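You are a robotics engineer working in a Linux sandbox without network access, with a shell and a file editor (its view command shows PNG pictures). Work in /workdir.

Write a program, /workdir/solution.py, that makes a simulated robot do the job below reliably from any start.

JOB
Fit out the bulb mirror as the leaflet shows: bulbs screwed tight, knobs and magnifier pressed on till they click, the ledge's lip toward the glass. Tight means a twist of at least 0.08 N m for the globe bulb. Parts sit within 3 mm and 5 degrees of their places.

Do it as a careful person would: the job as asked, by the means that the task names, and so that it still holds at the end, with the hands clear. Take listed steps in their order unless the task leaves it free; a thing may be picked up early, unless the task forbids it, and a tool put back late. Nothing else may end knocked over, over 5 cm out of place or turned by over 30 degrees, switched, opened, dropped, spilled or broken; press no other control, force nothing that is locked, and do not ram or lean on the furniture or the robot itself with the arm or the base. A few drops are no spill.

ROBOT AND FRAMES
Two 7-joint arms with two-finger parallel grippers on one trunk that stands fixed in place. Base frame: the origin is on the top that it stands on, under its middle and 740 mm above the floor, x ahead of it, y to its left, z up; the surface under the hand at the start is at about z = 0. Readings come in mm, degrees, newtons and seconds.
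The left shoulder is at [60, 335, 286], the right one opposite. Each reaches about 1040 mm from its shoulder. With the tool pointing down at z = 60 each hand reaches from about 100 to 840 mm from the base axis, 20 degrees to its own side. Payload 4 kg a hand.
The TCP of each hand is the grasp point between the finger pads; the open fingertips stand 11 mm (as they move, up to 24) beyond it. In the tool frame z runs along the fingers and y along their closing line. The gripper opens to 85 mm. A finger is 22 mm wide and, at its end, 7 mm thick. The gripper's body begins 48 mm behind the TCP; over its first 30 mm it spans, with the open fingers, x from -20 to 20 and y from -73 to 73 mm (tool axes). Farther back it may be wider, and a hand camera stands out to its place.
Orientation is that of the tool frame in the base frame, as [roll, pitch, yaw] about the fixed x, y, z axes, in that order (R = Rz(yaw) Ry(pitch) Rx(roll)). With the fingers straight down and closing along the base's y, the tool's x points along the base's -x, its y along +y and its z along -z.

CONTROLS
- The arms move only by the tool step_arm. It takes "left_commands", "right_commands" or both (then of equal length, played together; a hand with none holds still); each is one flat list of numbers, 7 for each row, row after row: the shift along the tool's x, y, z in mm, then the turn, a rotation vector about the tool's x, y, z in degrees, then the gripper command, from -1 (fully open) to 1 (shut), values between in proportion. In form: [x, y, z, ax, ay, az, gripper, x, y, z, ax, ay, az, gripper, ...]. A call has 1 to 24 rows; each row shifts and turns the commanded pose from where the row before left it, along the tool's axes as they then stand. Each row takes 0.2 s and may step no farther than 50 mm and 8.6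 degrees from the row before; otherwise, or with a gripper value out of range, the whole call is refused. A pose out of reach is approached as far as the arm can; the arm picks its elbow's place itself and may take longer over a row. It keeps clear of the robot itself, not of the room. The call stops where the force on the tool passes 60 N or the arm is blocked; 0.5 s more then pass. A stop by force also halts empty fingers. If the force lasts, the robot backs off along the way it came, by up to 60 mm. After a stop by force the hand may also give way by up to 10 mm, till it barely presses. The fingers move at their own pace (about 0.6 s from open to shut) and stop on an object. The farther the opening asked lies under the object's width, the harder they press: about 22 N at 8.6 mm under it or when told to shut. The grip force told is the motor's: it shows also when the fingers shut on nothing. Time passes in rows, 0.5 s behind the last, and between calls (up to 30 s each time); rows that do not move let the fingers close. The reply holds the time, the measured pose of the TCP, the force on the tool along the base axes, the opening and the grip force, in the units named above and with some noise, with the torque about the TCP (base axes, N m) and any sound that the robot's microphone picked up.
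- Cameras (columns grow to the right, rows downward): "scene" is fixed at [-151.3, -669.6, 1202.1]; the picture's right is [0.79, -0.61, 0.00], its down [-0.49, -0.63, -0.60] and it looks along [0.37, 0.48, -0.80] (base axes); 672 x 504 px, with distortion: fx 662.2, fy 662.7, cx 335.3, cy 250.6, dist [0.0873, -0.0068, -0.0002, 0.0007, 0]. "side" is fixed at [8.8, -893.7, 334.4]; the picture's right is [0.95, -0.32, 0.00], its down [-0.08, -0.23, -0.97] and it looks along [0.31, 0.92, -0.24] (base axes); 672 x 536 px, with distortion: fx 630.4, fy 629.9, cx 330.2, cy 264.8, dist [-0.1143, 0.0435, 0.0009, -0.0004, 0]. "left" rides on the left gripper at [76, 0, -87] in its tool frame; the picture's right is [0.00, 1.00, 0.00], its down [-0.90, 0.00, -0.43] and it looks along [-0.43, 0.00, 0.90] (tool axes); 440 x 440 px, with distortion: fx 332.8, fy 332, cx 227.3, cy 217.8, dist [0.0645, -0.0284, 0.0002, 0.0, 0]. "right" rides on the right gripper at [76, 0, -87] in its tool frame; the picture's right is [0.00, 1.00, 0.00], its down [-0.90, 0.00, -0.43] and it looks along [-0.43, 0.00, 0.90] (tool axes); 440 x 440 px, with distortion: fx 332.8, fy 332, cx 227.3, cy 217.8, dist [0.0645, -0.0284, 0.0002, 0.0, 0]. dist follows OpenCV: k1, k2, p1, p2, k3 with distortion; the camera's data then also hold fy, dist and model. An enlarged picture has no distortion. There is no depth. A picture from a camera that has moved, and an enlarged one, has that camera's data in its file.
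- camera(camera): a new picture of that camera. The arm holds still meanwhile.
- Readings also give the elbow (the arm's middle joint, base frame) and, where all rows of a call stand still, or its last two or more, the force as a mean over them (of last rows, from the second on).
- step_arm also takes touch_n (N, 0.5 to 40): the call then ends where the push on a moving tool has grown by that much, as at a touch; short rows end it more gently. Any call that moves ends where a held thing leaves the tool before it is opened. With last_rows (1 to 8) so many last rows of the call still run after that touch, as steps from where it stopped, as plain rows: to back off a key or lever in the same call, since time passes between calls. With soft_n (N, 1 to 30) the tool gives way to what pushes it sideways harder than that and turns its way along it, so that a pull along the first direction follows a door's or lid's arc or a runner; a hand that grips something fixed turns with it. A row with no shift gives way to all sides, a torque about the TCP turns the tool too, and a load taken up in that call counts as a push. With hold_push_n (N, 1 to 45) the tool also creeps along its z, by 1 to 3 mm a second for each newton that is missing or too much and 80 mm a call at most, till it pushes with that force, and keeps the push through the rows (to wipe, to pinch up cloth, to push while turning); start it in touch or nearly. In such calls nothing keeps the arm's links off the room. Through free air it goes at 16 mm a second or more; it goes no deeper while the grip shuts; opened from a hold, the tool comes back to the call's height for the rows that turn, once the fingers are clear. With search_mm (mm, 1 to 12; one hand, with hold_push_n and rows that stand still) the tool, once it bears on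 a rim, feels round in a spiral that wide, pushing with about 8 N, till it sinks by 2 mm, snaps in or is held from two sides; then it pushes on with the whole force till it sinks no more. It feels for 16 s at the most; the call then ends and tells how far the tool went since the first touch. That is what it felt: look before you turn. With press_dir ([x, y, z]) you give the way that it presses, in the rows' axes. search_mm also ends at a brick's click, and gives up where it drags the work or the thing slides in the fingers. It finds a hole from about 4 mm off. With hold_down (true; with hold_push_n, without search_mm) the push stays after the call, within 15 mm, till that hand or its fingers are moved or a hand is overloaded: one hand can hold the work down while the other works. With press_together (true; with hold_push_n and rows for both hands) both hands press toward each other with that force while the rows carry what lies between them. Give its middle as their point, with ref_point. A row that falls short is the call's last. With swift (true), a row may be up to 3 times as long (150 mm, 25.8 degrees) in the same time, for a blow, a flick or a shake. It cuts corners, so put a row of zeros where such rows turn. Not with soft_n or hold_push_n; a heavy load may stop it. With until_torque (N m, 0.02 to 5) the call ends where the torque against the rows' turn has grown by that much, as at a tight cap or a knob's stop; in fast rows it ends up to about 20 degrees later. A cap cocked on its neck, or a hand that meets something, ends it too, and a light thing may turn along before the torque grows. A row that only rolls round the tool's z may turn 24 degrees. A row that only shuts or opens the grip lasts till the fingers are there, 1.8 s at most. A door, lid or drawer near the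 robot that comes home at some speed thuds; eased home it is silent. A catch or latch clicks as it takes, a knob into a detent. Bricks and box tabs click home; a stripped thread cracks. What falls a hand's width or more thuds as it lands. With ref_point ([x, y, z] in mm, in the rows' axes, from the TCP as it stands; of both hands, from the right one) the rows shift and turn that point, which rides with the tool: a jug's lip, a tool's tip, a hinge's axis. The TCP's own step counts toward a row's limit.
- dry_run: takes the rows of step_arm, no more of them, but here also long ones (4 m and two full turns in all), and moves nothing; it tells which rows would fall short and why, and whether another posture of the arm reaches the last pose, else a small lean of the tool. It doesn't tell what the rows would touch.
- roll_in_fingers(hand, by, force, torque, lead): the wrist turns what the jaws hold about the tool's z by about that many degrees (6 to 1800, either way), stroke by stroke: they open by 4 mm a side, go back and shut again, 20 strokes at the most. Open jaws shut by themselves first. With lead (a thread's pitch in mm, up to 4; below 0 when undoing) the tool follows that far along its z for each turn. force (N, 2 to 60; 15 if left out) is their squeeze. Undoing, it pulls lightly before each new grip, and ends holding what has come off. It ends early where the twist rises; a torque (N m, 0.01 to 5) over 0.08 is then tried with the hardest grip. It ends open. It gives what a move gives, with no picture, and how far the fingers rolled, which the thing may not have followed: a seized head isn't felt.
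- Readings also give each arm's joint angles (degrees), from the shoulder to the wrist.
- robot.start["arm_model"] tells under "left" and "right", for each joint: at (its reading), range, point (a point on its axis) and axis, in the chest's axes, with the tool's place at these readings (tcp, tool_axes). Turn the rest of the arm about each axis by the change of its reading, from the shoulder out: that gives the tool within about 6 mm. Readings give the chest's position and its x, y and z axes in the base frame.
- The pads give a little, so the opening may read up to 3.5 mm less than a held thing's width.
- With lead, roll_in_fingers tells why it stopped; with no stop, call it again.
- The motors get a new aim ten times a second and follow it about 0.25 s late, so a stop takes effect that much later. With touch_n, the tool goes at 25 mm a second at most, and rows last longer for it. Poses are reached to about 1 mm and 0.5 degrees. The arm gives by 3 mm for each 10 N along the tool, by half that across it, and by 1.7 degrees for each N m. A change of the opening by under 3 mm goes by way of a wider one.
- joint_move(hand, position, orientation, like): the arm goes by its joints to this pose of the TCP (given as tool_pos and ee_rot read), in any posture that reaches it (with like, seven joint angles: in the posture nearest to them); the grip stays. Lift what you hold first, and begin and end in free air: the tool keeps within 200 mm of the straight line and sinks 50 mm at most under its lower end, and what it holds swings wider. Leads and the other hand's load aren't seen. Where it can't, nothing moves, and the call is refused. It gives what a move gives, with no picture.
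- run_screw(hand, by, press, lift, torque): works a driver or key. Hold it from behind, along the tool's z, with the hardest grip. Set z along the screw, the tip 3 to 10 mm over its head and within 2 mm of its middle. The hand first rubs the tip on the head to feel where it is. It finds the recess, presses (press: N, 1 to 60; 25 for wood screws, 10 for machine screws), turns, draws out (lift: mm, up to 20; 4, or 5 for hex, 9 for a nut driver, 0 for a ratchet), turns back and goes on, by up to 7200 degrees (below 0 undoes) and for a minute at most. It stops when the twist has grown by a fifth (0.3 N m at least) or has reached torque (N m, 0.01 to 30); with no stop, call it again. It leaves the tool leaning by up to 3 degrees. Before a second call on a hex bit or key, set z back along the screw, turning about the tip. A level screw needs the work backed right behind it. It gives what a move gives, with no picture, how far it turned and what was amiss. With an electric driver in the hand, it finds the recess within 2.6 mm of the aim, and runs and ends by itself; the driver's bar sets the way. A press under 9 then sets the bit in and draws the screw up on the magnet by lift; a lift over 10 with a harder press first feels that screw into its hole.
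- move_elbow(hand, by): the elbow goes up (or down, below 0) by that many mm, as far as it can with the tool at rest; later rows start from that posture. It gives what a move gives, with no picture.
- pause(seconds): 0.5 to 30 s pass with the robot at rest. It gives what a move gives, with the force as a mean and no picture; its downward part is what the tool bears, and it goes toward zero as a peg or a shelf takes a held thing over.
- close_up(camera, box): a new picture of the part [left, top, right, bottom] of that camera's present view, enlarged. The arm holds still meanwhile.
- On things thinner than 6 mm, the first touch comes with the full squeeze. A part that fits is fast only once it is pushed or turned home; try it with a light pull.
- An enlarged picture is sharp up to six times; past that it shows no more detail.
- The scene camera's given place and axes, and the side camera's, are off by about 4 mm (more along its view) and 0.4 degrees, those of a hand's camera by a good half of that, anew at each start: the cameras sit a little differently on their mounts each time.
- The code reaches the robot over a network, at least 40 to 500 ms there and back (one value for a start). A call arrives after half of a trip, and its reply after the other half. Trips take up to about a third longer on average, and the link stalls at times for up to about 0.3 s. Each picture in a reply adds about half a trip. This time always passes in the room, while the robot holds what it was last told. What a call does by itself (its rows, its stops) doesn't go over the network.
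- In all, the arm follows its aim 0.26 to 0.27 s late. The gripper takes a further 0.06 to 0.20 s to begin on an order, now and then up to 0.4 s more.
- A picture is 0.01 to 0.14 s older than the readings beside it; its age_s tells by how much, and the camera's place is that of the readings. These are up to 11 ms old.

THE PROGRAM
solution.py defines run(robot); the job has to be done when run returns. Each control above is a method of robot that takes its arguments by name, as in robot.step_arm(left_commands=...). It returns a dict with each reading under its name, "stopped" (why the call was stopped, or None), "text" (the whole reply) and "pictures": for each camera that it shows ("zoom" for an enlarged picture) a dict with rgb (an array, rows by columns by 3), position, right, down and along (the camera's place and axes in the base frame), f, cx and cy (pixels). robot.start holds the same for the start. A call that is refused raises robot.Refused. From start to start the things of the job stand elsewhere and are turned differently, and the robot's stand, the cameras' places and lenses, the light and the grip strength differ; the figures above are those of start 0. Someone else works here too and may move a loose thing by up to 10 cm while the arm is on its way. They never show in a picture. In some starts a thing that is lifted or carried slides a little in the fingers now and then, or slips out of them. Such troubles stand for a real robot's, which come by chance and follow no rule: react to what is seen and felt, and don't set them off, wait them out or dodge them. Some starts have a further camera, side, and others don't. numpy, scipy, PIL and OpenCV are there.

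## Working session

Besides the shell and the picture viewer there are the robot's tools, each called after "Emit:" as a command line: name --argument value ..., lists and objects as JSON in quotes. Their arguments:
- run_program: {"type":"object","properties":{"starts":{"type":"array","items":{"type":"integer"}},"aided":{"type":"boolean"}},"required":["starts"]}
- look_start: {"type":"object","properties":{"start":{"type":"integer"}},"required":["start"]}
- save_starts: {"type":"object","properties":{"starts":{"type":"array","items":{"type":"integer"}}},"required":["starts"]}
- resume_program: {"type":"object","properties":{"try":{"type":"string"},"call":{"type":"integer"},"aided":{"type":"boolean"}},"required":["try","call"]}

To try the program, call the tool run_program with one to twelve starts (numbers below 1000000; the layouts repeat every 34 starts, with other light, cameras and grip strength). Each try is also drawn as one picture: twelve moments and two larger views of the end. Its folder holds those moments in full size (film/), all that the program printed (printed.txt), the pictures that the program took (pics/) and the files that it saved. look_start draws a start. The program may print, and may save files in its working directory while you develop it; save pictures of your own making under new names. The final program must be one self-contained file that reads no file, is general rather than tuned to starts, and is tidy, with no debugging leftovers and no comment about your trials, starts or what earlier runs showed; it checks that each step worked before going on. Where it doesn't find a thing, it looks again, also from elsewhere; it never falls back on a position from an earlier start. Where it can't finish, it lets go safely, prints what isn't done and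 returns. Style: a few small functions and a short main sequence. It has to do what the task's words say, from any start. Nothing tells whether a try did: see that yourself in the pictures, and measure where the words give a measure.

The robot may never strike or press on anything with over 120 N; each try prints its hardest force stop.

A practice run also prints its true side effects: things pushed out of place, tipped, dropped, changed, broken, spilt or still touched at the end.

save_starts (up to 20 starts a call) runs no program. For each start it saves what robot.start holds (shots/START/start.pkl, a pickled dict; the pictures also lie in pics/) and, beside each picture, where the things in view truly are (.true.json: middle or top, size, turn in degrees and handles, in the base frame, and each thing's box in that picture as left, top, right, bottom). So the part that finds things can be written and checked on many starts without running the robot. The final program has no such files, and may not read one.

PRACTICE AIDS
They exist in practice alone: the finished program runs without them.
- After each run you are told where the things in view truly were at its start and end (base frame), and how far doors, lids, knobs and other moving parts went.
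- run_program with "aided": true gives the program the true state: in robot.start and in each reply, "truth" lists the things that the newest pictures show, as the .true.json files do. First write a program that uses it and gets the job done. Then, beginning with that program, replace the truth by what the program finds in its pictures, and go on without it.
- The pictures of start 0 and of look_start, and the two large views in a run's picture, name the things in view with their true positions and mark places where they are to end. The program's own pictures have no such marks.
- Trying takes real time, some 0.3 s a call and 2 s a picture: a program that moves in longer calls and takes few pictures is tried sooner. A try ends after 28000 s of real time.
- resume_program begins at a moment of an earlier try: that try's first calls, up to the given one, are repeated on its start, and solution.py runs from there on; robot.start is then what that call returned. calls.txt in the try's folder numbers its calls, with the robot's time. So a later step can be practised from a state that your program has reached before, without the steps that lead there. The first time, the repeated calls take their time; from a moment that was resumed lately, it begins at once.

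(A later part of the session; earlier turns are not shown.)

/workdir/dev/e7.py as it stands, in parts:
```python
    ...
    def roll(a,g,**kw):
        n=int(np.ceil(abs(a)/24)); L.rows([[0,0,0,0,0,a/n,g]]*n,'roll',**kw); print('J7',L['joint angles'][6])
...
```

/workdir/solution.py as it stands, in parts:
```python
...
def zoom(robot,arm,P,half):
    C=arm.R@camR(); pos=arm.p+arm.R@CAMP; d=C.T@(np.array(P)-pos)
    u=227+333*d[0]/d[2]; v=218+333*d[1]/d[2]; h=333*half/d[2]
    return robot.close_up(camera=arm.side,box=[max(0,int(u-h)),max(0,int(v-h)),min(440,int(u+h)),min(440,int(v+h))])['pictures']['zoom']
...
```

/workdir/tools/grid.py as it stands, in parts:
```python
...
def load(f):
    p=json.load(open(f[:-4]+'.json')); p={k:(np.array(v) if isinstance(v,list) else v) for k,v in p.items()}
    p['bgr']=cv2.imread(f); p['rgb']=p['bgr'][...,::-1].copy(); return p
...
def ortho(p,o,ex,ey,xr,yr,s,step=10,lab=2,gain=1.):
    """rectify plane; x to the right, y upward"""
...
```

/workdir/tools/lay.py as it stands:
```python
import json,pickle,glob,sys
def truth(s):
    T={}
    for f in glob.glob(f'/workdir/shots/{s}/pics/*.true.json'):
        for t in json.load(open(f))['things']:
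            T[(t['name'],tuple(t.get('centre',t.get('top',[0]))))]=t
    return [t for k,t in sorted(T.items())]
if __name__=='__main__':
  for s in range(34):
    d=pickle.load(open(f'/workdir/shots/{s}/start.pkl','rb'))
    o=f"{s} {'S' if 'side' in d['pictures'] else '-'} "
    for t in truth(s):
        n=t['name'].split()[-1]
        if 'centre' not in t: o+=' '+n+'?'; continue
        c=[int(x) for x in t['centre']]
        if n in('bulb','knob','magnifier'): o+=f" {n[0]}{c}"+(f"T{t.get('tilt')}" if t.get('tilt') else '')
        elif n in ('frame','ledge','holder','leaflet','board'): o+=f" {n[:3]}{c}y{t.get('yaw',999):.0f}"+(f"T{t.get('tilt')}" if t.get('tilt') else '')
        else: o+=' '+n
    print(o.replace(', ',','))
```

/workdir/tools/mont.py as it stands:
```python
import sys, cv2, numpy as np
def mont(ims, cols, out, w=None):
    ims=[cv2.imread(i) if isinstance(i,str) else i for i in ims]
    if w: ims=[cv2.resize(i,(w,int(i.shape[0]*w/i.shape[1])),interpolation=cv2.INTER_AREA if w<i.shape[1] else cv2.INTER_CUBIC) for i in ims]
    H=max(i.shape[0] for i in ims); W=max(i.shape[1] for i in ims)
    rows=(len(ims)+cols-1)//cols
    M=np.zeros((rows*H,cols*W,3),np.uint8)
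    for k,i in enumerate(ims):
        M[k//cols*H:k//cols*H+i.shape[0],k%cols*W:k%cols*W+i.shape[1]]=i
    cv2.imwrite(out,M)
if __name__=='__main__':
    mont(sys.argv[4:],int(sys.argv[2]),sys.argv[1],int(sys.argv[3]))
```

Emit:
run_program --starts '[4]' --aided true

```text
start 4: the program ran to its end; ended at 210 s after 124 calls; force stops 0; side effects: none; picture: runs/009_start4/film.png
truly, at the start (base frame, mm): bulb mirror frame middle [358.0, -95.0, 29.0], turned -90.0 degrees; phone ledge middle [224.0, -388.0, 13.0], turned 73.0 degrees; globe bulb middle [333.0, 322.0, 41.0], turned -93.0 degrees; globe bulb middle [400.0, 314.0, 41.0], turned 17.0 degrees; globe bulb middle [323.0, 100.0, 41.0], turned 5.0 degrees; globe bulb middle [470.0, 299.0, 41.0], turned 78.0 degrees; globe bulb middle [228.0, 300.0, 41.0], turned -91.0 degrees; globe bulb middle [212.0, 169.0, 41.0], turned -25.0 degrees; dimmer knob middle [333.0, -454.0, 16.0], turned -122.0 degrees; dimmer knob middle [196.0, -189.0, 16.0], turned 133.0 degrees; round magnifier middle [322.0, -311.0, 15.0], turned 12.0 degrees; bulb mirror leaflet middle [643.0, -95.0, 133.0], turned -90.0 degrees; bulb holder middle [363.0, 195.0, 17.0], turned -90.0 degrees; blue work board middle [363.0, -95.0, 8.0], turned -90.0 degrees; dressing table light button middle [738.0, -530.0, 363.0], slid to -0.0 (shut 0.0, open 3.0)
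truly, at the end (base frame, mm): bulb mirror frame middle [358.0, -96.0, 29.0], turned -90.0 degrees; phone ledge middle [224.0, -388.0, 13.0], turned 73.0 degrees; globe bulb middle [448.0, 29.0, 59.0], turned -3.0 degrees; globe bulb middle [400.0, 314.0, 41.0], turned 17.0 degrees; globe bulb middle [323.0, 100.0, 41.0], turned 5.0 degrees; globe bulb middle [470.0, 299.0, 41.0], turned 77.0 degrees; globe bulb middle [228.0, 300.0, 41.0], turned -91.0 degrees; globe bulb middle [212.0, 169.0, 41.0], turned -25.0 degrees; dimmer knob middle [332.0, -454.0, 16.0], turned -122.0 degrees; dimmer knob middle [196.0, -189.0, 16.0], turned 133.0 degrees; round magnifier middle [323.0, -310.0, 15.0], turned 11.0 degrees; blue work board middle [363.0, -95.0, 8.0], turned -90.0 degrees; bulb mirror leaflet middle [643.0, -95.0, 133.0], turned -90.0 degrees; bulb holder middle [363.0, 195.0, 17.0], turned -90.0 degrees; dressing table light button middle [738.0, -530.0, 363.0], slid to -0.0 (shut 0.0, open 3.0)
truly, parts that move: dressing table light button slides from 0 (shut) to 3 (open) mm: -0 at the start, -0 to -0 on the way, -0 at the end
```

```bash
cd /workdir; d=$(ls -d runs/* | tail -1); grep -c reach $d/log.txt; grep "screw\|roll\|TRUTH\|J7" $d/log.txt | cut -c1-150 | head -16; grep " tw \|TRUTH" $d/log.txt | tail -49 | sed 's/.*r=\[[^,]*,[^,]*,//; s/F=.*T=\[[^,]*,[^,]*,/Tz /; s/w=.*gf=[0-9.]*//' | tr '\n' ' '; ls $d/pics/*zoom.png | wc -l; python3 tools/mont.py v/a.png 4 440 $d/pics/*zoom.png
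```

```text
2
[88.1] left roll p=[447.3,28.3,93.7] r=[-180.0,0.0,118.7] F=[0.8,0.2,0.4] T=[0.0,-0.01,0.03] w=52.3 gf=0.1 
J7 -152.2
[94.8] left screw p=[449.0,29.8,91.5] r=[179.8,0.4,158.1] F=[2.8,2.9,2.7] T=[-0.22,-0.05,-0.01] w=39.2 gf=25.6 
   TRUTH globe bulb [448.0, 30.0, 65.0] 36.0 0 [30.0, 101.0]
[100.3] left roll p=[446.8,28.2,90.0] r=[-179.8,0.0,69.3] F=[0.2,0.6,-0.2] T=[0.03,-0.01,-0.03] w=52.9 gf=0.0 
J7 -63.2
[106.4] left screw p=[448.3,29.0,87.3] r=[179.9,0.2,109.2] F=[-0.6,0.6,0.1] T=[0.01,0.03,-0.02] w=39.2 gf=26.4 
   TRUTH globe bulb [448.0, 30.0, 63.0] 76.0 0 [28.0, 98.0]
[112.4] left roll p=[447.0,28.7,87.8] r=[179.8,0.1,77.2] F=[0.0,0.5,-0.5] T=[0.01,0.0,0.0] w=52.5 gf=0.0 
J7 -71.3
[118.5] left screw p=[448.5,29.0,85.1] r=[-180.0,0.4,116.8] F=[-2.4,2.1,0.8] T=[0.03,-0.06,0.01] w=39.1 gf=26.4 
   TRUTH globe bulb [448.0, 30.0, 60.0] 116.0 0 [25.0, 96.0]
[124.6] left roll p=[448.1,27.9,85.8] r=[179.9,0.1,58.9] F=[-0.7,0.7,0.1] T=[-0.04,-0.01,0.01] w=52.8 gf=0.0 
J7 -55.4
   TRUTH globe bulb [448.0, 30.0, 60.0] 91.0 0 [25.0, 95.0]
   TRUTH globe bulb [448.0, 30.0, 60.0] 66.0 0 [25.0, 95.0]
53.8] Tz 0.04]   48.8] Tz 0.0]   44.0] Tz 0.05]   38.9] Tz 0.02]   33.8] Tz 0.02]      TRUTH globe bulb [448.0, 30.0, 60.0] 91.0 0 [25.0, 95.0] 28.8] Tz 0.02]   24.2] Tz 0.02]   19.1] Tz 0.02]   14.0] Tz 0.04]   8.8] Tz 0.03]      TRUTH globe bulb [448.0, 30.0, 60.0] 66.0 0 [25.0, 95.0] 3.9] Tz -0.01]   -1.0] Tz -0.02]   -6.4] Tz 0.0]   -11.3] Tz -0.01]   -16.1] Tz 0.03]      TRUTH globe bulb [448.0, 30.0, 60.0] 41.0 0 [25.0, 95.0] -21.0] Tz -0.01]   -26.3] Tz 0.01]   -31.1] Tz 0.01]   -36.1] Tz 0.05]   -41.2] Tz 0.08]      TRUTH globe bulb [448.0, 30.0, 60.0] 15.0 0 [24.0, 95.0] -46.0] Tz 0.1]   -50.7] Tz 0.11]   -55.5] Tz 0.15]   -60.1] Tz 0.52]   -64.8] Tz 0.72]      TRUTH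 globe bulb [449.0, 30.0, 59.0] -3.0 0 [24.0, 95.0] -70.1] Tz 0.6]   -75.4] Tz 0.42]   -79.9] Tz 0.78]   -84.4] Tz 0.96]   -89.4] Tz 0.84]      TRUTH globe bulb [448.0, 29.0, 59.0] -3.0 0 [24.0, 95.0] -94.6] Tz 0.72]   -100.3] Tz 0.58]   -105.4] Tz 0.3]   -109.7] Tz 0.74]   -114.4] Tz 0.93]      TRUTH globe bulb [448.0, 29.0, 59.0] -3.0 0 [24.0, 95.0] -119.5] Tz 0.83]   -124.9] Tz 0.75]   -130.4] Tz 0.59]   -135.6] Tz 0.28]   -139.7] Tz 0.82]      TRUTH globe bulb [448.0, 29.0, 59.0] -3.0 0 [24.0, 95.0]    TRUTH bulb mirror frame [358.0, -96.0, 29.0] -90.0 0 [6.0, 52.0] 12
```

View /workdir/v/a.png

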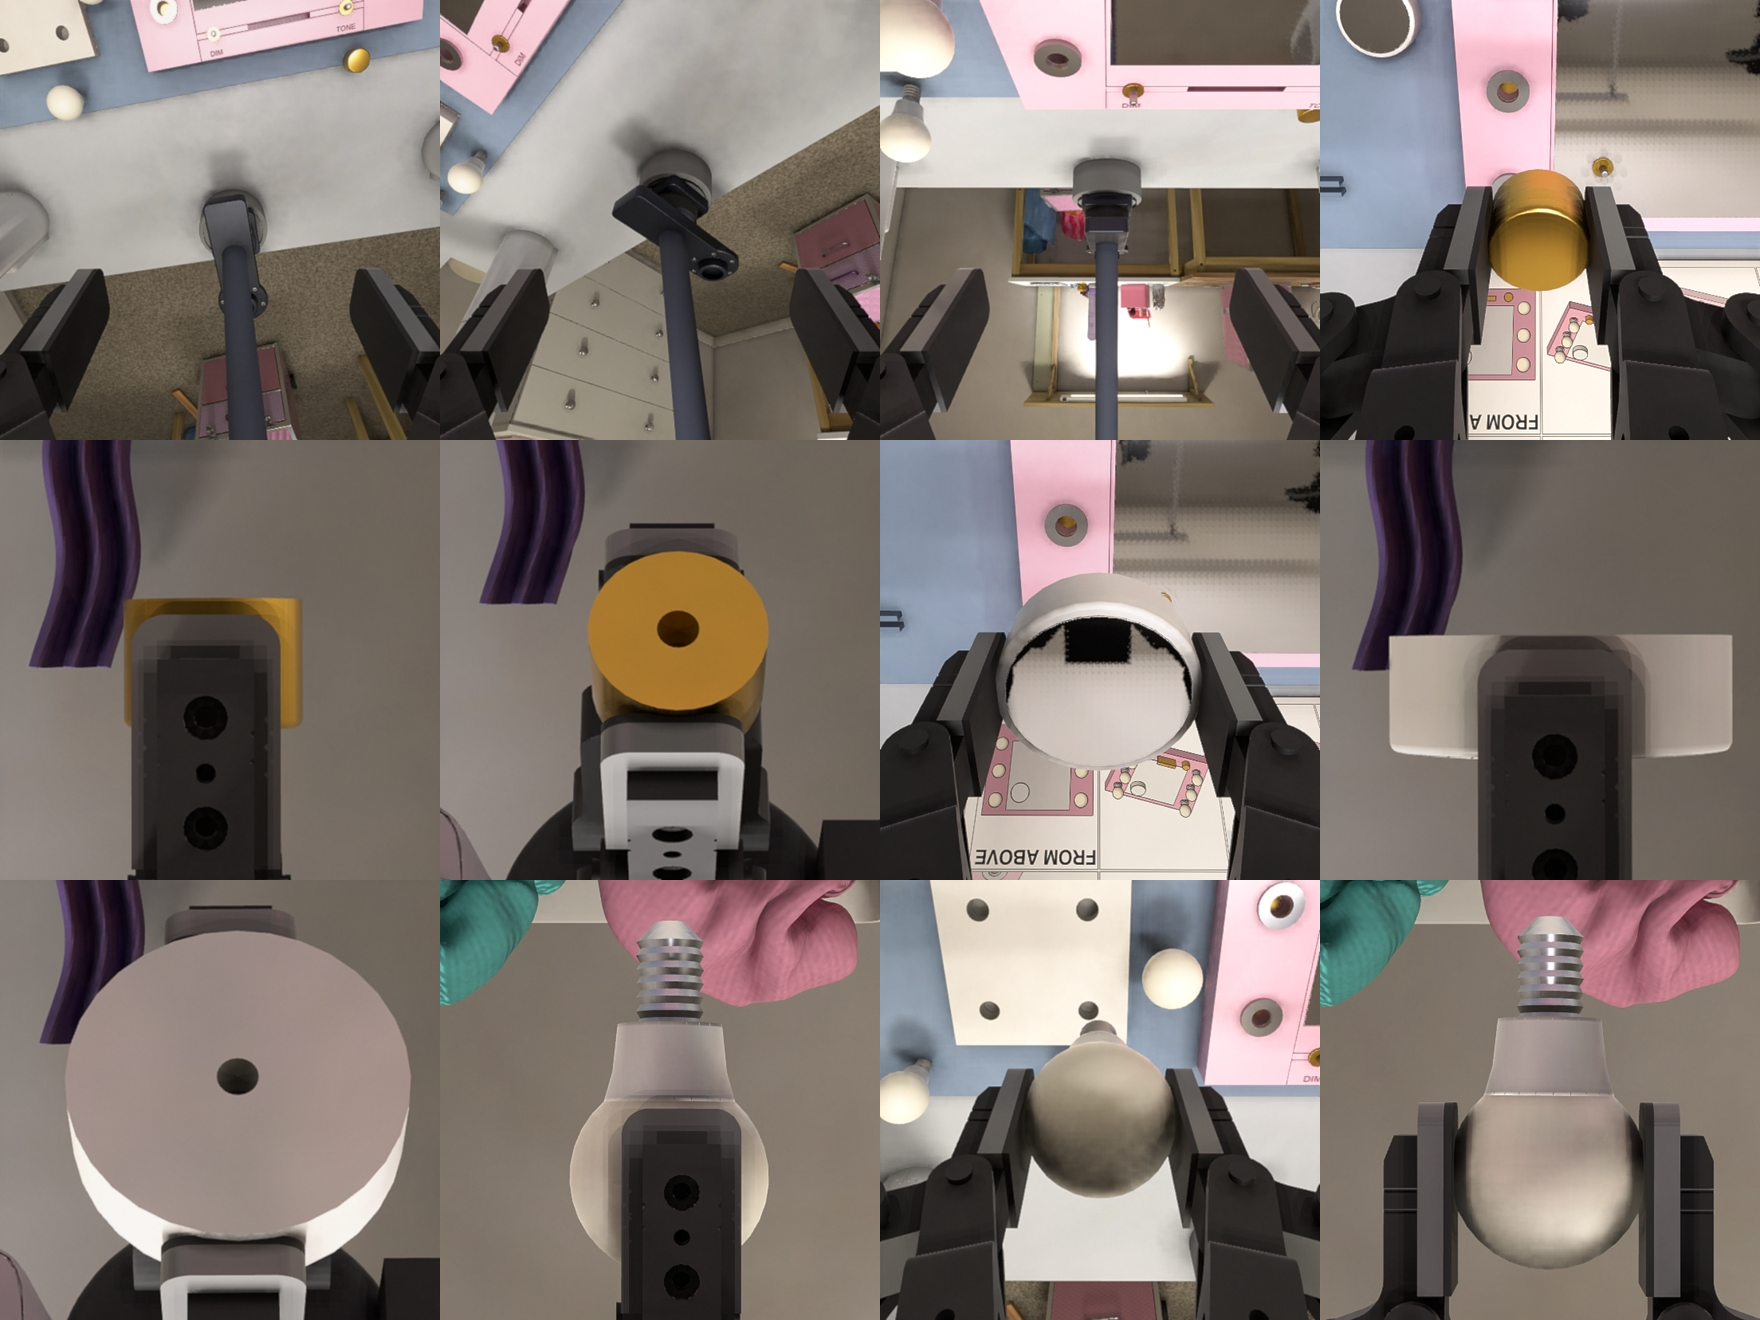

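```bash
cd /workdir
python3 - <<'E'
import sys; sys.path.insert(0,'/workdir/tools')
from grid import *
P=[load(f) for f in sorted(glob.glob('/workdir/runs/009_start4/pics/*zoom.png'))]
def ray(p,u,v):
    d=p['along']+p['right']*(u%440-p['cx'])/p['f']+p['down']*(v%440-p['cy'])/p['f']; return d/np.linalg.norm(d)
def onplane(i,u,v,ax,val):
    d=ray(P[i],u,v); o=P[i]['position']; return (o+d*(val-o[ax])/d[ax]).round(0)
print('pole axis (y=0)',[onplane(1,u,v,1,0) for u,v in ((671,235),(683,330),(697,435))])
print('plate front',onplane(1,614,206,1,25),onplane(1,636,185,1,-25),'back',onplane(1,735,275,1,0))
print('base foot front',onplane(2,1107,158,2,0),'top front',onplane(2,1107,172,1,0),'sides',onplane(2,1073,185,0,0),onplane(2,1141,185,0,0))
print('base',onplane(0,235,189,2,0),onplane(0,202,222,2,20),onplane(0,266,218,2,20),onplane(1,672,150,2,0))
print('plate',[onplane(0,u,v,2,118) for u,v in ((204,203),(243,196))],[onplane(1,u,v,2,118) for u,v in ((614,206),(636,185))],[onplane(2,u,v,2,118) for u,v in ((1085,214),(1130,214))])
print('armbase',onplane(0,49,225,2,0),onplane(0,421,155,2,0),onplane(1,530,231,2,0))
E
cat > /tmp/z.py <<'E'
import sys; sys.path.insert(0,'/workdir/tools')
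from grid import *
p=load('/workdir/shots/0/pics/000_side.png')
a=ortho(p,[0,0,0],[1,0,0],[0,0,1],(-200,120),(-20,500),1.5,20,gain=1.4)
b=ortho(p,[0,-330,0],[1,0,0],[0,0,1],(-60,260),(-20,500),1.5,20,gain=1.2)
c=ortho(p,[0,-255,0],[1,0,0],[0,0,1],(480,800),(-20,500),1.5,20,gain=1.2)
mont([a,b,c],3,'/workdir/v/a.png')
E
python3 /tmp/z.py
```

```text
pole axis (y=0) [array([-5.,  0., 98.]), array([-36.,   0., 209.]), array([-63.,   0., 302.])]
plate front [69. 25. 87.] [ 77. -25.  90.] back [-137.    0.   90.]
base foot front [56. -4.  0.] top front [2008.    0.  824.] sides [ 0. 46. 18.] [  0. -55.  18.]
base [ 50. -16.   0.] [13. 42. 20.] [  4. -55.  20.] [ 40. -35.   0.]
plate [array([ 83.,  19., 118.]), array([ 84., -28., 118.])] [array([ 86.,  -7., 118.]), array([ 91., -48., 118.])] [array([203.,  14., 118.]), array([203., -23., 118.])]
armbase [ 40. 287.   0.] [  56. -291.    0.] [ 80. 284.   0.]
```

View /workdir/v/a.png

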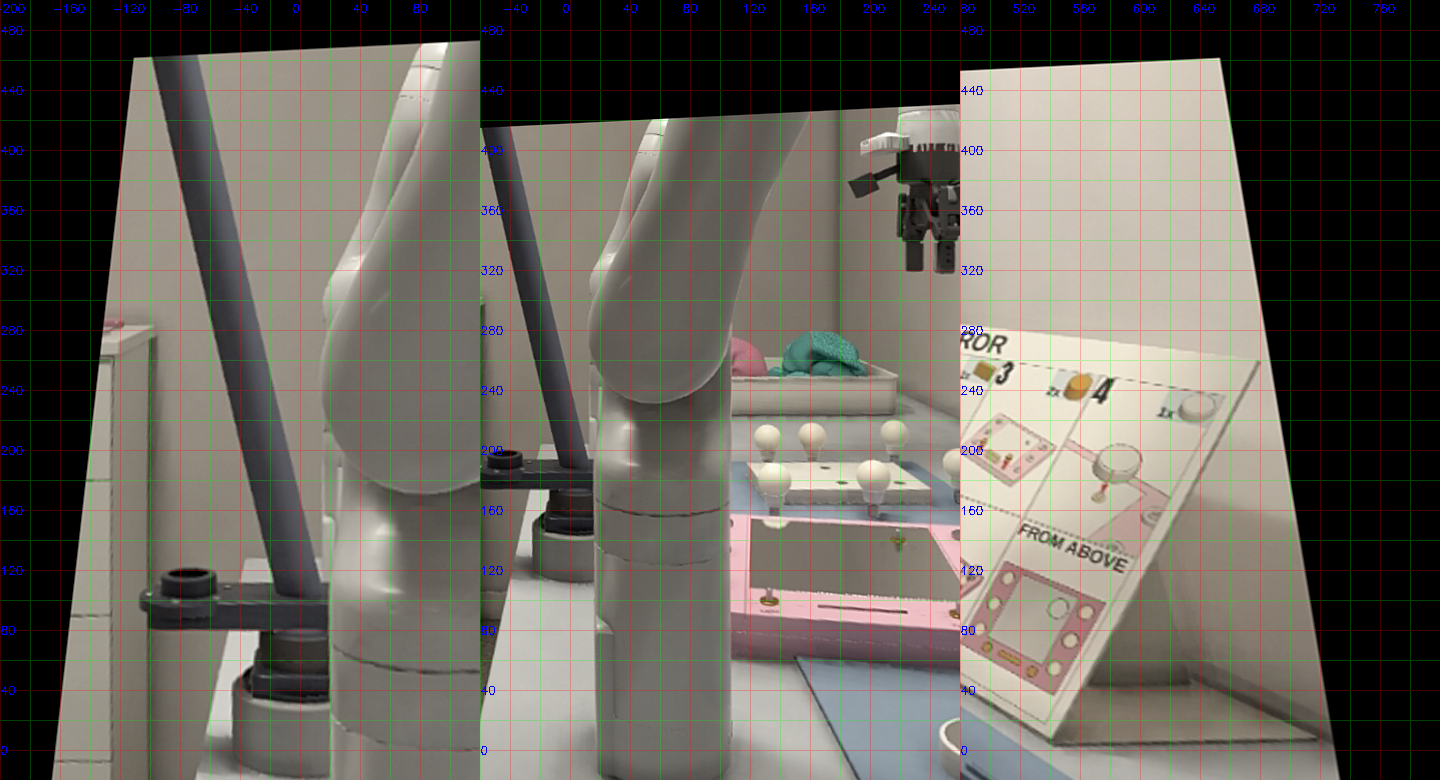

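```bash
cd /workdir; mkdir -p src
cat > src/10_geometry.py <<'E'
"""Fits out the bulb mirror in the leaflet's order: ledge, knobs, magnifier, left bulbs, right bulbs.

Lengths are in mm and angles in degrees. A pose is a 4 x 4 matrix in the robot's base frame.
"""
from itertools import product

import cv2
import numpy as np
from scipy.optimize import least_squares
from scipy.spatial import ConvexHull
from scipy.spatial.transform import Rotation

X, Y, Z = np.eye(3)


class Trouble(Exception):
    """A step did not work out."""


# ---------------------------------------------------------------- poses

def pose(position=(0, 0, 0), axes=np.eye(3)):
    matrix = np.eye(4)
    matrix[:3, :3], matrix[:3, 3] = axes, position
    return matrix


def shift(x=0, y=0, z=0):
    return pose((x, y, z))


def turn(x=0, y=0, z=0):
    return pose(axes=Rotation.from_rotvec((x, y, z), degrees=True).as_matrix())


def nudge(six):
    """The pose for a shift and a rotation vector."""
    return shift(*six[:3]) @ turn(*six[3:])


def difference(start, end):
    """The shift and the rotation vector, in the axes of start, that lead to end."""
    step = inv(start) @ end
    return np.r_[step[:3, 3], Rotation.from_matrix(step[:3, :3]).as_rotvec(degrees=True)]


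def inv(matrix):
    return np.linalg.inv(matrix)


def apply(matrix, points):
    return np.asarray(points) @ matrix[:3, :3].T + matrix[:3, 3]


def norm(vectors):
    return np.linalg.norm(vectors, axis=-1)


def unit(vectors):
    return vectors / np.maximum(norm(vectors), 1e-9)[..., None]


def angle(a, b):
    return np.degrees(np.arccos(np.clip(np.dot(unit(a), unit(b)), -1, 1)))


def tipped(start, end):
    """The shortest turn that takes one direction to another."""
    return turn(*unit(np.cross(start, end) + 1e-9 * X) * angle(start, end))
E
cat > src/20_shapes.py <<'E'


# ---------------------------------------------------------------- shapes

def box(xs, ys, zs):
    return np.array(list(product(xs, ys, zs)), float)


def lathe(*profile, at=(0, 0), sides=36):
    """The corners of a body of revolution about z, from pairs of radius and height."""
    around = np.linspace(0, 2 * np.pi, sides, endpoint=False)
    return np.array([(at[0] + r * np.cos(a), at[1] + r * np.sin(a), z) for r, z in profile for a in around])


def directions(count):
    """Unit vectors spread evenly over the sphere."""
    z = np.linspace(-1, 1, 2 * count + 1)[1::2]
    around = np.arange(count) * np.pi * (3 - 5 ** 0.5)
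    return np.c_[np.sqrt(1 - z * z) * np.cos(around), np.sqrt(1 - z * z) * np.sin(around), z]


class Shape:
    """A body made of convex pieces, with what a camera sees of it."""

    def __init__(self, name, pieces, tint="any", marks=None):
        self.name, self.pieces, self.tint, self.marks = name, pieces, tint, marks
        self.corners = np.vstack(pieces)
        self.radius = norm(self.corners).max()
        self.faces = [np.unique(ConvexHull(piece).equations.round(4), axis=0) for piece in pieces]

    def distance(self, points):
        """How far the nearest of the points, given in the shape's axes, is outside it."""
        return min((points @ faces[:, :3].T + faces[:, 3]).max(axis=1).min() for faces in self.faces)


# The frame's origin lies on its top face, with y toward the top of the mirror.
SLOT = (0, -110)
KNOB_PINS = [(-75, -110), (75, -110)]
MAGNIFIER_PIN = (55, 65)
SOCKETS = [(x, y) for x in (-125, 125) for y in (-75, 5, 85)]
FRAME_TOP, SEAT, PIN_TOP, SOCKET_TOP = 40, 2, 12, 4

FRAME = Shape("frame", [box((-160, 160), (-135, 125), (-34, 0))]
              + [lathe((8, 0), (3, PIN_TOP), at=pin, sides=8) for pin in KNOB_PINS + [MAGNIFIER_PIN]]
              + [lathe((15, 0), (15, SOCKET_TOP), at=socket, sides=8) for socket in SOCKETS],
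              marks=[lathe((15, SOCKET_TOP), at=socket) for socket in SOCKETS]
              + [lathe((8, SEAT), at=pin) for pin in KNOB_PINS + [MAGNIFIER_PIN]]
              + [box((-36, 36), (-112.8, -107.2), [0]), box((-92.5, 92.5), (-82.5, 109.5), [0])])
KNOB = Shape("knob", [lathe((14, -10), (14, 9), (13, 10))], "gold")
MAGNIFIER = Shape("magnifier", [lathe((27, -9), (27, 8), (26, 9))])
BULB = Shape("bulb", [directions(400) * 19.9, lathe((12.7, -15.5), (10.7, -31.5)),
                      lathe((6.8, -31.5), (6.8, -48.5), (3.5, -52))])
# The ledge's origin lies in the middle of its plate, with y toward the lip's side and z up.
LEDGE = Shape("ledge", [box((-34, 34), (-2.5, 2.5), (-23, 23)), box((-35, 35), (-2.5, 11.5), (19, 23))], "gold")
E
cat > src/30_vision.py <<'E'


# ---------------------------------------------------------------- seeing

def tint_of(rgb, tint):
    """The channels in which things of that tint stand out."""
    r, g, b = np.moveaxis(rgb, -1, 0)
    if tint == "gold":
        return 100 * ((np.minimum(r, g) - b) / (g + 20))[..., None]
    if tint == "pink":
        return 300 * (((r + b) / 2 - g) / (g + 20))[..., None]
    return rgb


class View:
    """An enlarged picture of a hand's camera, with the parts masked that the own fingers hide."""

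    def __init__(self, picture, arm):
        self.rgb = picture["rgb"].astype(np.float32)
        self.f, self.centre = picture["f"], np.array([picture["cx"], picture["cy"]])
        self.given = pose(picture["position"], np.c_[picture["right"], picture["down"], picture["along"]])
        self.arm, self.tool = arm, arm.pose
        self.free = np.ones(self.rgb.shape[:2], np.uint8)
        for piece in finger_pieces(arm.width, grown=2):
            self.hide(apply(self.tool, piece))

    @property
    def camera(self):
        return self.given @ nudge(self.arm.mount)

    def pixels(self, points, matrix=None):
        """Where points show in the picture, and their depth; matrix takes them to the camera's axes."""
        local = apply(inv(self.camera) if matrix is None else matrix, points)
        depth = np.maximum(local[..., 2], 1)
        return self.centre + self.f * local[..., :2] / depth[..., None], depth

    def ray(self, pixel):
        return self.camera[:3, :3] @ np.r_[(pixel - self.centre) / self.f, 1]

    def hide(self, piece):
        corners = np.clip(self.pixels(piece)[0], -9000, 9000).astype(np.int32)
        cv2.fillConvexPoly(self.free, cv2.convexHull(corners), 0)

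    def sample(self, image, pixels, outside=np.nan):
        flat = pixels.reshape(-1, 2).astype(np.float32)
        rows = np.resize(flat, (len(flat) // 1000 + 1, 1000, 2))
        values = cv2.remap(image.astype(np.float32), rows, None, cv2.INTER_LINEAR, borderValue=[outside] * 4)
        return values.reshape(rows.size // 2, -1)[:len(flat)].reshape(*pixels.shape[:-1], -1)

    def sees(self, pixels):
        return self.sample(self.free, pixels, 0)[..., 0] > 0.99


def outline(view, shape, matrix, spacing=2.0):
    """Points along the visible outline of a shape, with their pixels and outward normals there."""
    hulls = []
    for piece in shape.marks or shape.pieces:
        pixels, depth = view.pixels(piece, matrix)
        if depth.min() > 20:
            order = cv2.convexHull(pixels.astype(np.float32), returnPoints=False)[:, 0]
            sides = np.roll(pixels[order], -1, axis=0) - pixels[order]
            hulls.append((piece[order], pixels[order], unit(sides[:, ::-1] * [1, -1])))
    found = [np.zeros((0, 7))]
    for corners, _, normals in hulls:
        ring = np.vstack([corners, corners[:1]])
        run = np.r_[0, np.cumsum(norm(np.diff(ring, axis=0)))]
        steps = np.arange(spacing / 2, run[-1], max(spacing, run[-1] / 120))
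        points = np.c_[tuple(np.interp(steps, run, column) for column in ring.T)]
        pixels, depth = view.pixels(points, matrix)
        normals = normals[np.searchsorted(run, steps, "right") - 1]
        beside = pixels + normals * (view.f / depth)[:, None]
        keep = view.sees(pixels)
        for other, vertices, outward in hulls:
            if other is not corners and not shape.marks:
                keep &= ((beside[:, None] - vertices) * outward).sum(axis=2).max(axis=1) > 0
        found.append(np.c_[points, pixels, normals][keep])
    return np.split(np.vstack(found), [3, 5], axis=1)


def edges(view, shape, matrix, span):
    """For each point of the outline: the edge nearby, within span mm, and how clear it is (0 to 1)."""
    points, pixels, normals = outline(view, shape, matrix)
    scale = view.f / view.pixels(points, matrix)[1]
    offsets = np.maximum(span * scale, 2.5)[:, None] * np.linspace(-1, 1, 21)
    probes = pixels[:, None] + offsets[..., None] * normals[:, None]
    image = cv2.GaussianBlur(tint_of(view.rgb, shape.tint), (0, 0), 0.8)

    def slope(way):
        return np.nan_to_num(view.sample(image, probes + way[:, None]) - view.sample(image, probes - way[:, None]))

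    across, along = slope(normals), slope(normals[:, ::-1] * [1, -1])
    rise = np.maximum(-across[..., 0], 0) if shape.tint == "gold" else norm(across)
    rise = np.maximum(rise - norm(along), 0) * view.sees(probes)
    peaks = (rise[:, 1:-1] >= rise[:, :-2]) & (rise[:, 1:-1] > rise[:, 2:])
    merit = peaks * np.sqrt(rise[:, 1:-1]) * (1 - 0.6 * np.linspace(-0.9, 0.9, 19) ** 2)
    rows, best = np.arange(len(points)), merit.argmax(axis=1) + 1
    before, top, after = (rise[rows, best + step] for step in (-1, 0, 1))
    between = np.clip((after - before) / (2 * (2 * top - before - after) + 1e-6), -0.5, 0.5)
    found = offsets[rows, best] + between * offsets[:, 11]
    clear = peaks[rows, best - 1] * top ** 2 / (top ** 2 + 36)
    return points, pixels + found[:, None] * normals, normals, clear, found / scale


def adjust(views, shape, place, guess, sigma, spans):
    """Fits the numbers that place(numbers, view) turns into the shape's pose in that view's camera."""
    numbers = guess = np.array(guess, float)
    for span in spans:
        seen = [(view, *edges(view, shape, place(numbers, view), span)) for view in views]

        def misfit(trial):
            errors = [(trial - guess) / sigma]
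            for view, points, targets, normals, clear, _ in seen:
                pixels, depth = view.pixels(points, place(trial, view))
                gap = ((pixels - targets) * normals).sum(axis=1) * depth / view.f
                errors.append(clear * np.sign(gap) * np.sqrt(np.log1p((gap / (span / 4)) ** 2)))
            return np.concatenate(errors)

        numbers = least_squares(misfit, numbers, method="trf", max_nfev=6, x_scale="jac").x
    return numbers


def support(views, shape, where, slack=1.0):
    """For each view: how many points of the outline lie on an edge, and how many it shows."""
    seen = [edges(view, shape, inv(view.camera) @ where, 2 * slack) for view in views]
    return np.array([((clear * (abs(gap) < slack)).sum(), len(clear)) for *_, clear, gap in seen])


def fit(views, shape, guess, sigma=(20, 20, 20, 20, 20, 20), spans=(6, 4, 2.5, 1.5, 1)):
    """The pose near the guess that fits the pictures best, and the share of the outline that agrees."""
    cameras = {view: inv(view.camera) @ guess for view in views}
    six = adjust(views, shape, lambda six, view: cameras[view] @ nudge(six), np.zeros(6), np.array(sigma), spans)
    agreeing, shown = support(views, shape, guess @ nudge(six)).sum(axis=0)
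    return guess @ nudge(six), agreeing / (shown + 5)
E
cat > dev/off.py <<'E'
"""offline harness: loads src/ and run pictures"""
import sys,glob,json,os,time
sys.path.insert(0,'/workdir/tools')
from grid import load
from mont import mont
from lay import truth
_src=''.join(open(f).read() for f in sorted(glob.glob('/workdir/src/*.py')))
open('/tmp/sol_all.py','w').write(_src)
exec(compile(_src,'/tmp/sol_all.py','exec'))
np.set_printoptions(precision=2,suppress=True,linewidth=170)
_a=np.array([-0.4316,0,0.9021]); _CAM=pose((76,0,-87),np.c_[Y,np.cross(_a,Y),_a])
class FakeArm:
    def __init__(s,side): s.side=side; s.mount=np.zeros(6); s.width=85; s.pose=np.eye(4)
def mkview(f,arm,width=85,tool=None):
    p=load(f); g=pose(p['position'],np.c_[p['right'],p['down'],p['along']])
    arm.pose=g@inv(_CAM) if tool is None else tool; arm.width=width
    v=View(p,arm); v.file=f; return v
def run8(s):
    d=f'/workdir/runs/008_start{s}'; meta=json.load(open(d+'/meta.json')); arms={k:FakeArm(k) for k in('left','right')}; V=[]
    for f,m in zip(sorted(glob.glob(d+'/pics/*zoom.png')),meta):
        v=mkview(f,arms[m['side']],85,pose(m['p'],np.array(m['R']))); v.tag=m['tag']; V.append(v)
    return V,arms
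def draw(view,items,s=2,span=None):
    im=cv2.resize(view.rgb[...,::-1].astype(np.uint8),None,fx=s,fy=s,interpolation=cv2.INTER_CUBIC)
    cs,_=cv2.findContours(cv2.resize(view.free,None,fx=s,fy=s,interpolation=cv2.INTER_NEAREST),cv2.RETR_LIST,cv2.CHAIN_APPROX_SIMPLE); cv2.drawContours(im,cs,-1,(255,255,0),1)
    for shape,T in items:
        M=inv(view.camera)@T
        for u in outline(view,shape,M)[1]: cv2.circle(im,tuple(np.round((u+.5)*s-.5).astype(int)),1 if s>1 else 0,(0,200,0),-1)
        if span:
            _,t,_,c,_=edges(view,shape,M,span)
            for u in t[c>.5]: cv2.circle(im,tuple(np.round((u+.5)*s-.5).astype(int)),0,(0,0,255),-1)
    return im
def tr(s,name): return [t for t in truth(s%34) if t['name'].endswith(name)]
def true_frame(s):
    t=tr(s,'frame')[0]; return shift(*t['centre'][:2],40)@turn(z=t['yaw'])@shift(y=5)
E
cat > src/25_hand.py <<'E'


def fingertip(width):
    """How far the fingertips stand beyond the TCP at that opening."""
    return 10.9 + 55 * (np.sqrt(1 - (width / 114.3 - 0.089) ** 2) - 0.756)


def finger_pieces(width, grown=0):
    """The convex pieces of both fingers in the tool's axes."""
    tip, inner, g = fingertip(width), width / 2, grown
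    pad = box((-11 - g, 11 + g), (inner - g, inner + 7.5 + g), (tip - 38, tip + g))
    back = box((-11 - g, 11 + g), (inner + 7, inner + 14 + g), (tip - 45, tip - 6 + g))
    link = np.vstack([box((-18 - g, 18 + g), (inner + 2 - g, inner + 33 + g), [tip - 38 + g]),
                      box((-20 - g, 20 + g), (5, 64 + width / 8 + g), [-58 - width / 5])])
    return [piece * [1, side, 1] for piece in (pad, back, link) for side in (-1, 1)]
E
cat > /tmp/t1.py <<'E'
exec(open('/workdir/dev/off.py').read())
def calib(V,T,arms,shape=FRAME,spans=(5,3,2,1.2,1,.8)):
    ks=list(arms)
    n=adjust(V,shape,lambda n,v: inv(v.given@nudge(n[6+6*ks.index(v.arm.side):][:6]))@T@nudge(n[:6]),np.zeros(6+6*len(ks)),np.array([20]*6+([3]*3+[.4]*3)*len(ks)),spans)
    for i,k in enumerate(ks): arms[k].mount=n[6+6*i:][:6]
    return T@nudge(n[:6])
if __name__=='__main__':
  for s in (37,39,42,47,48,54,63):
    V,arms=run8(s); t=time.time()
    T0=true_frame(s); T=calib(V,T0,arms)
    print(s,round(time.time()-t,1),difference(T0,T),arms['left'].mount,arms['right'].mount)
    out=[]
    for v in V:
        n=support([v],FRAME,T)[0]
        if n[1]>300:
            T1,sc=fit([v],FRAME,T,(20,20,.001,.001,.001,20),(1,.8)); out.append(f"{v.arm.side[0]}{v.tag[0]} {difference(T,T1)[[0,1,5]]} {sc:.2f}")
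    print('    ',' '.join(out))
    if s==39: mont([draw(V[i],[(FRAME,T)],2,1) for i in (4,12)],2,'/workdir/v/a.png')
E
python3 /tmp/t1.py
```

```text
Traceback (most recent call last):
  File "/tmp/t1.py", line 10, in <module>
    T0=true_frame(s); T=calib(V,T0,arms)
                        ~~~~~^^^^^^^^^^^
  File "/tmp/t1.py", line 4, in calib
    n=adjust(V,shape,lambda n,v: inv(v.given@nudge(n[6+6*ks.index(v.arm.side):][:6]))@T@nudge(n[:6]),np.zeros(6+6*len(ks)),np.array([20]*6+([3]*3+[.4]*3)*len(ks)),spans)
  File "/tmp/sol_all.py", line 246, in adjust
    seen = [(view, *edges(view, shape, place(numbers, view), span)) for view in views]
                    ~~~~~^^^^^^^^^^^^^^^^^^^^^^^^^^^^^^^^^^^^^^^^^
  File "/tmp/sol_all.py", line 229, in edges
    across, along = slope(normals), slope(normals[:, ::-1] * [1, -1])
                    ~~~~~^^^^^^^^^
  File "/tmp/sol_all.py", line 227, in slope
    return np.nan_to_num(view.sample(image, probes + way[:, None]) - view.sample(image, probes - way[:, None]))
                         ~~~~~~~~~~~^^^^^^^^^^^^^^^^^^^^^^^^^^^^^^
  File "/tmp/sol_all.py", line 186, in sample
    return values.reshape(rows.size // 2, -1)[:len(flat)].reshape(*pixels.shape[:-1], -1)
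           ~~~~~~~~~~~~~~~~~~~~~~~~~~~~~~~~~~~~~~~~~~~~~~~~~~~~~~^^^^^^^^^^^^^^^^^^^^^^^^
ValueError: cannot reshape array of size 0 into shape (0,21,newaxis)
```

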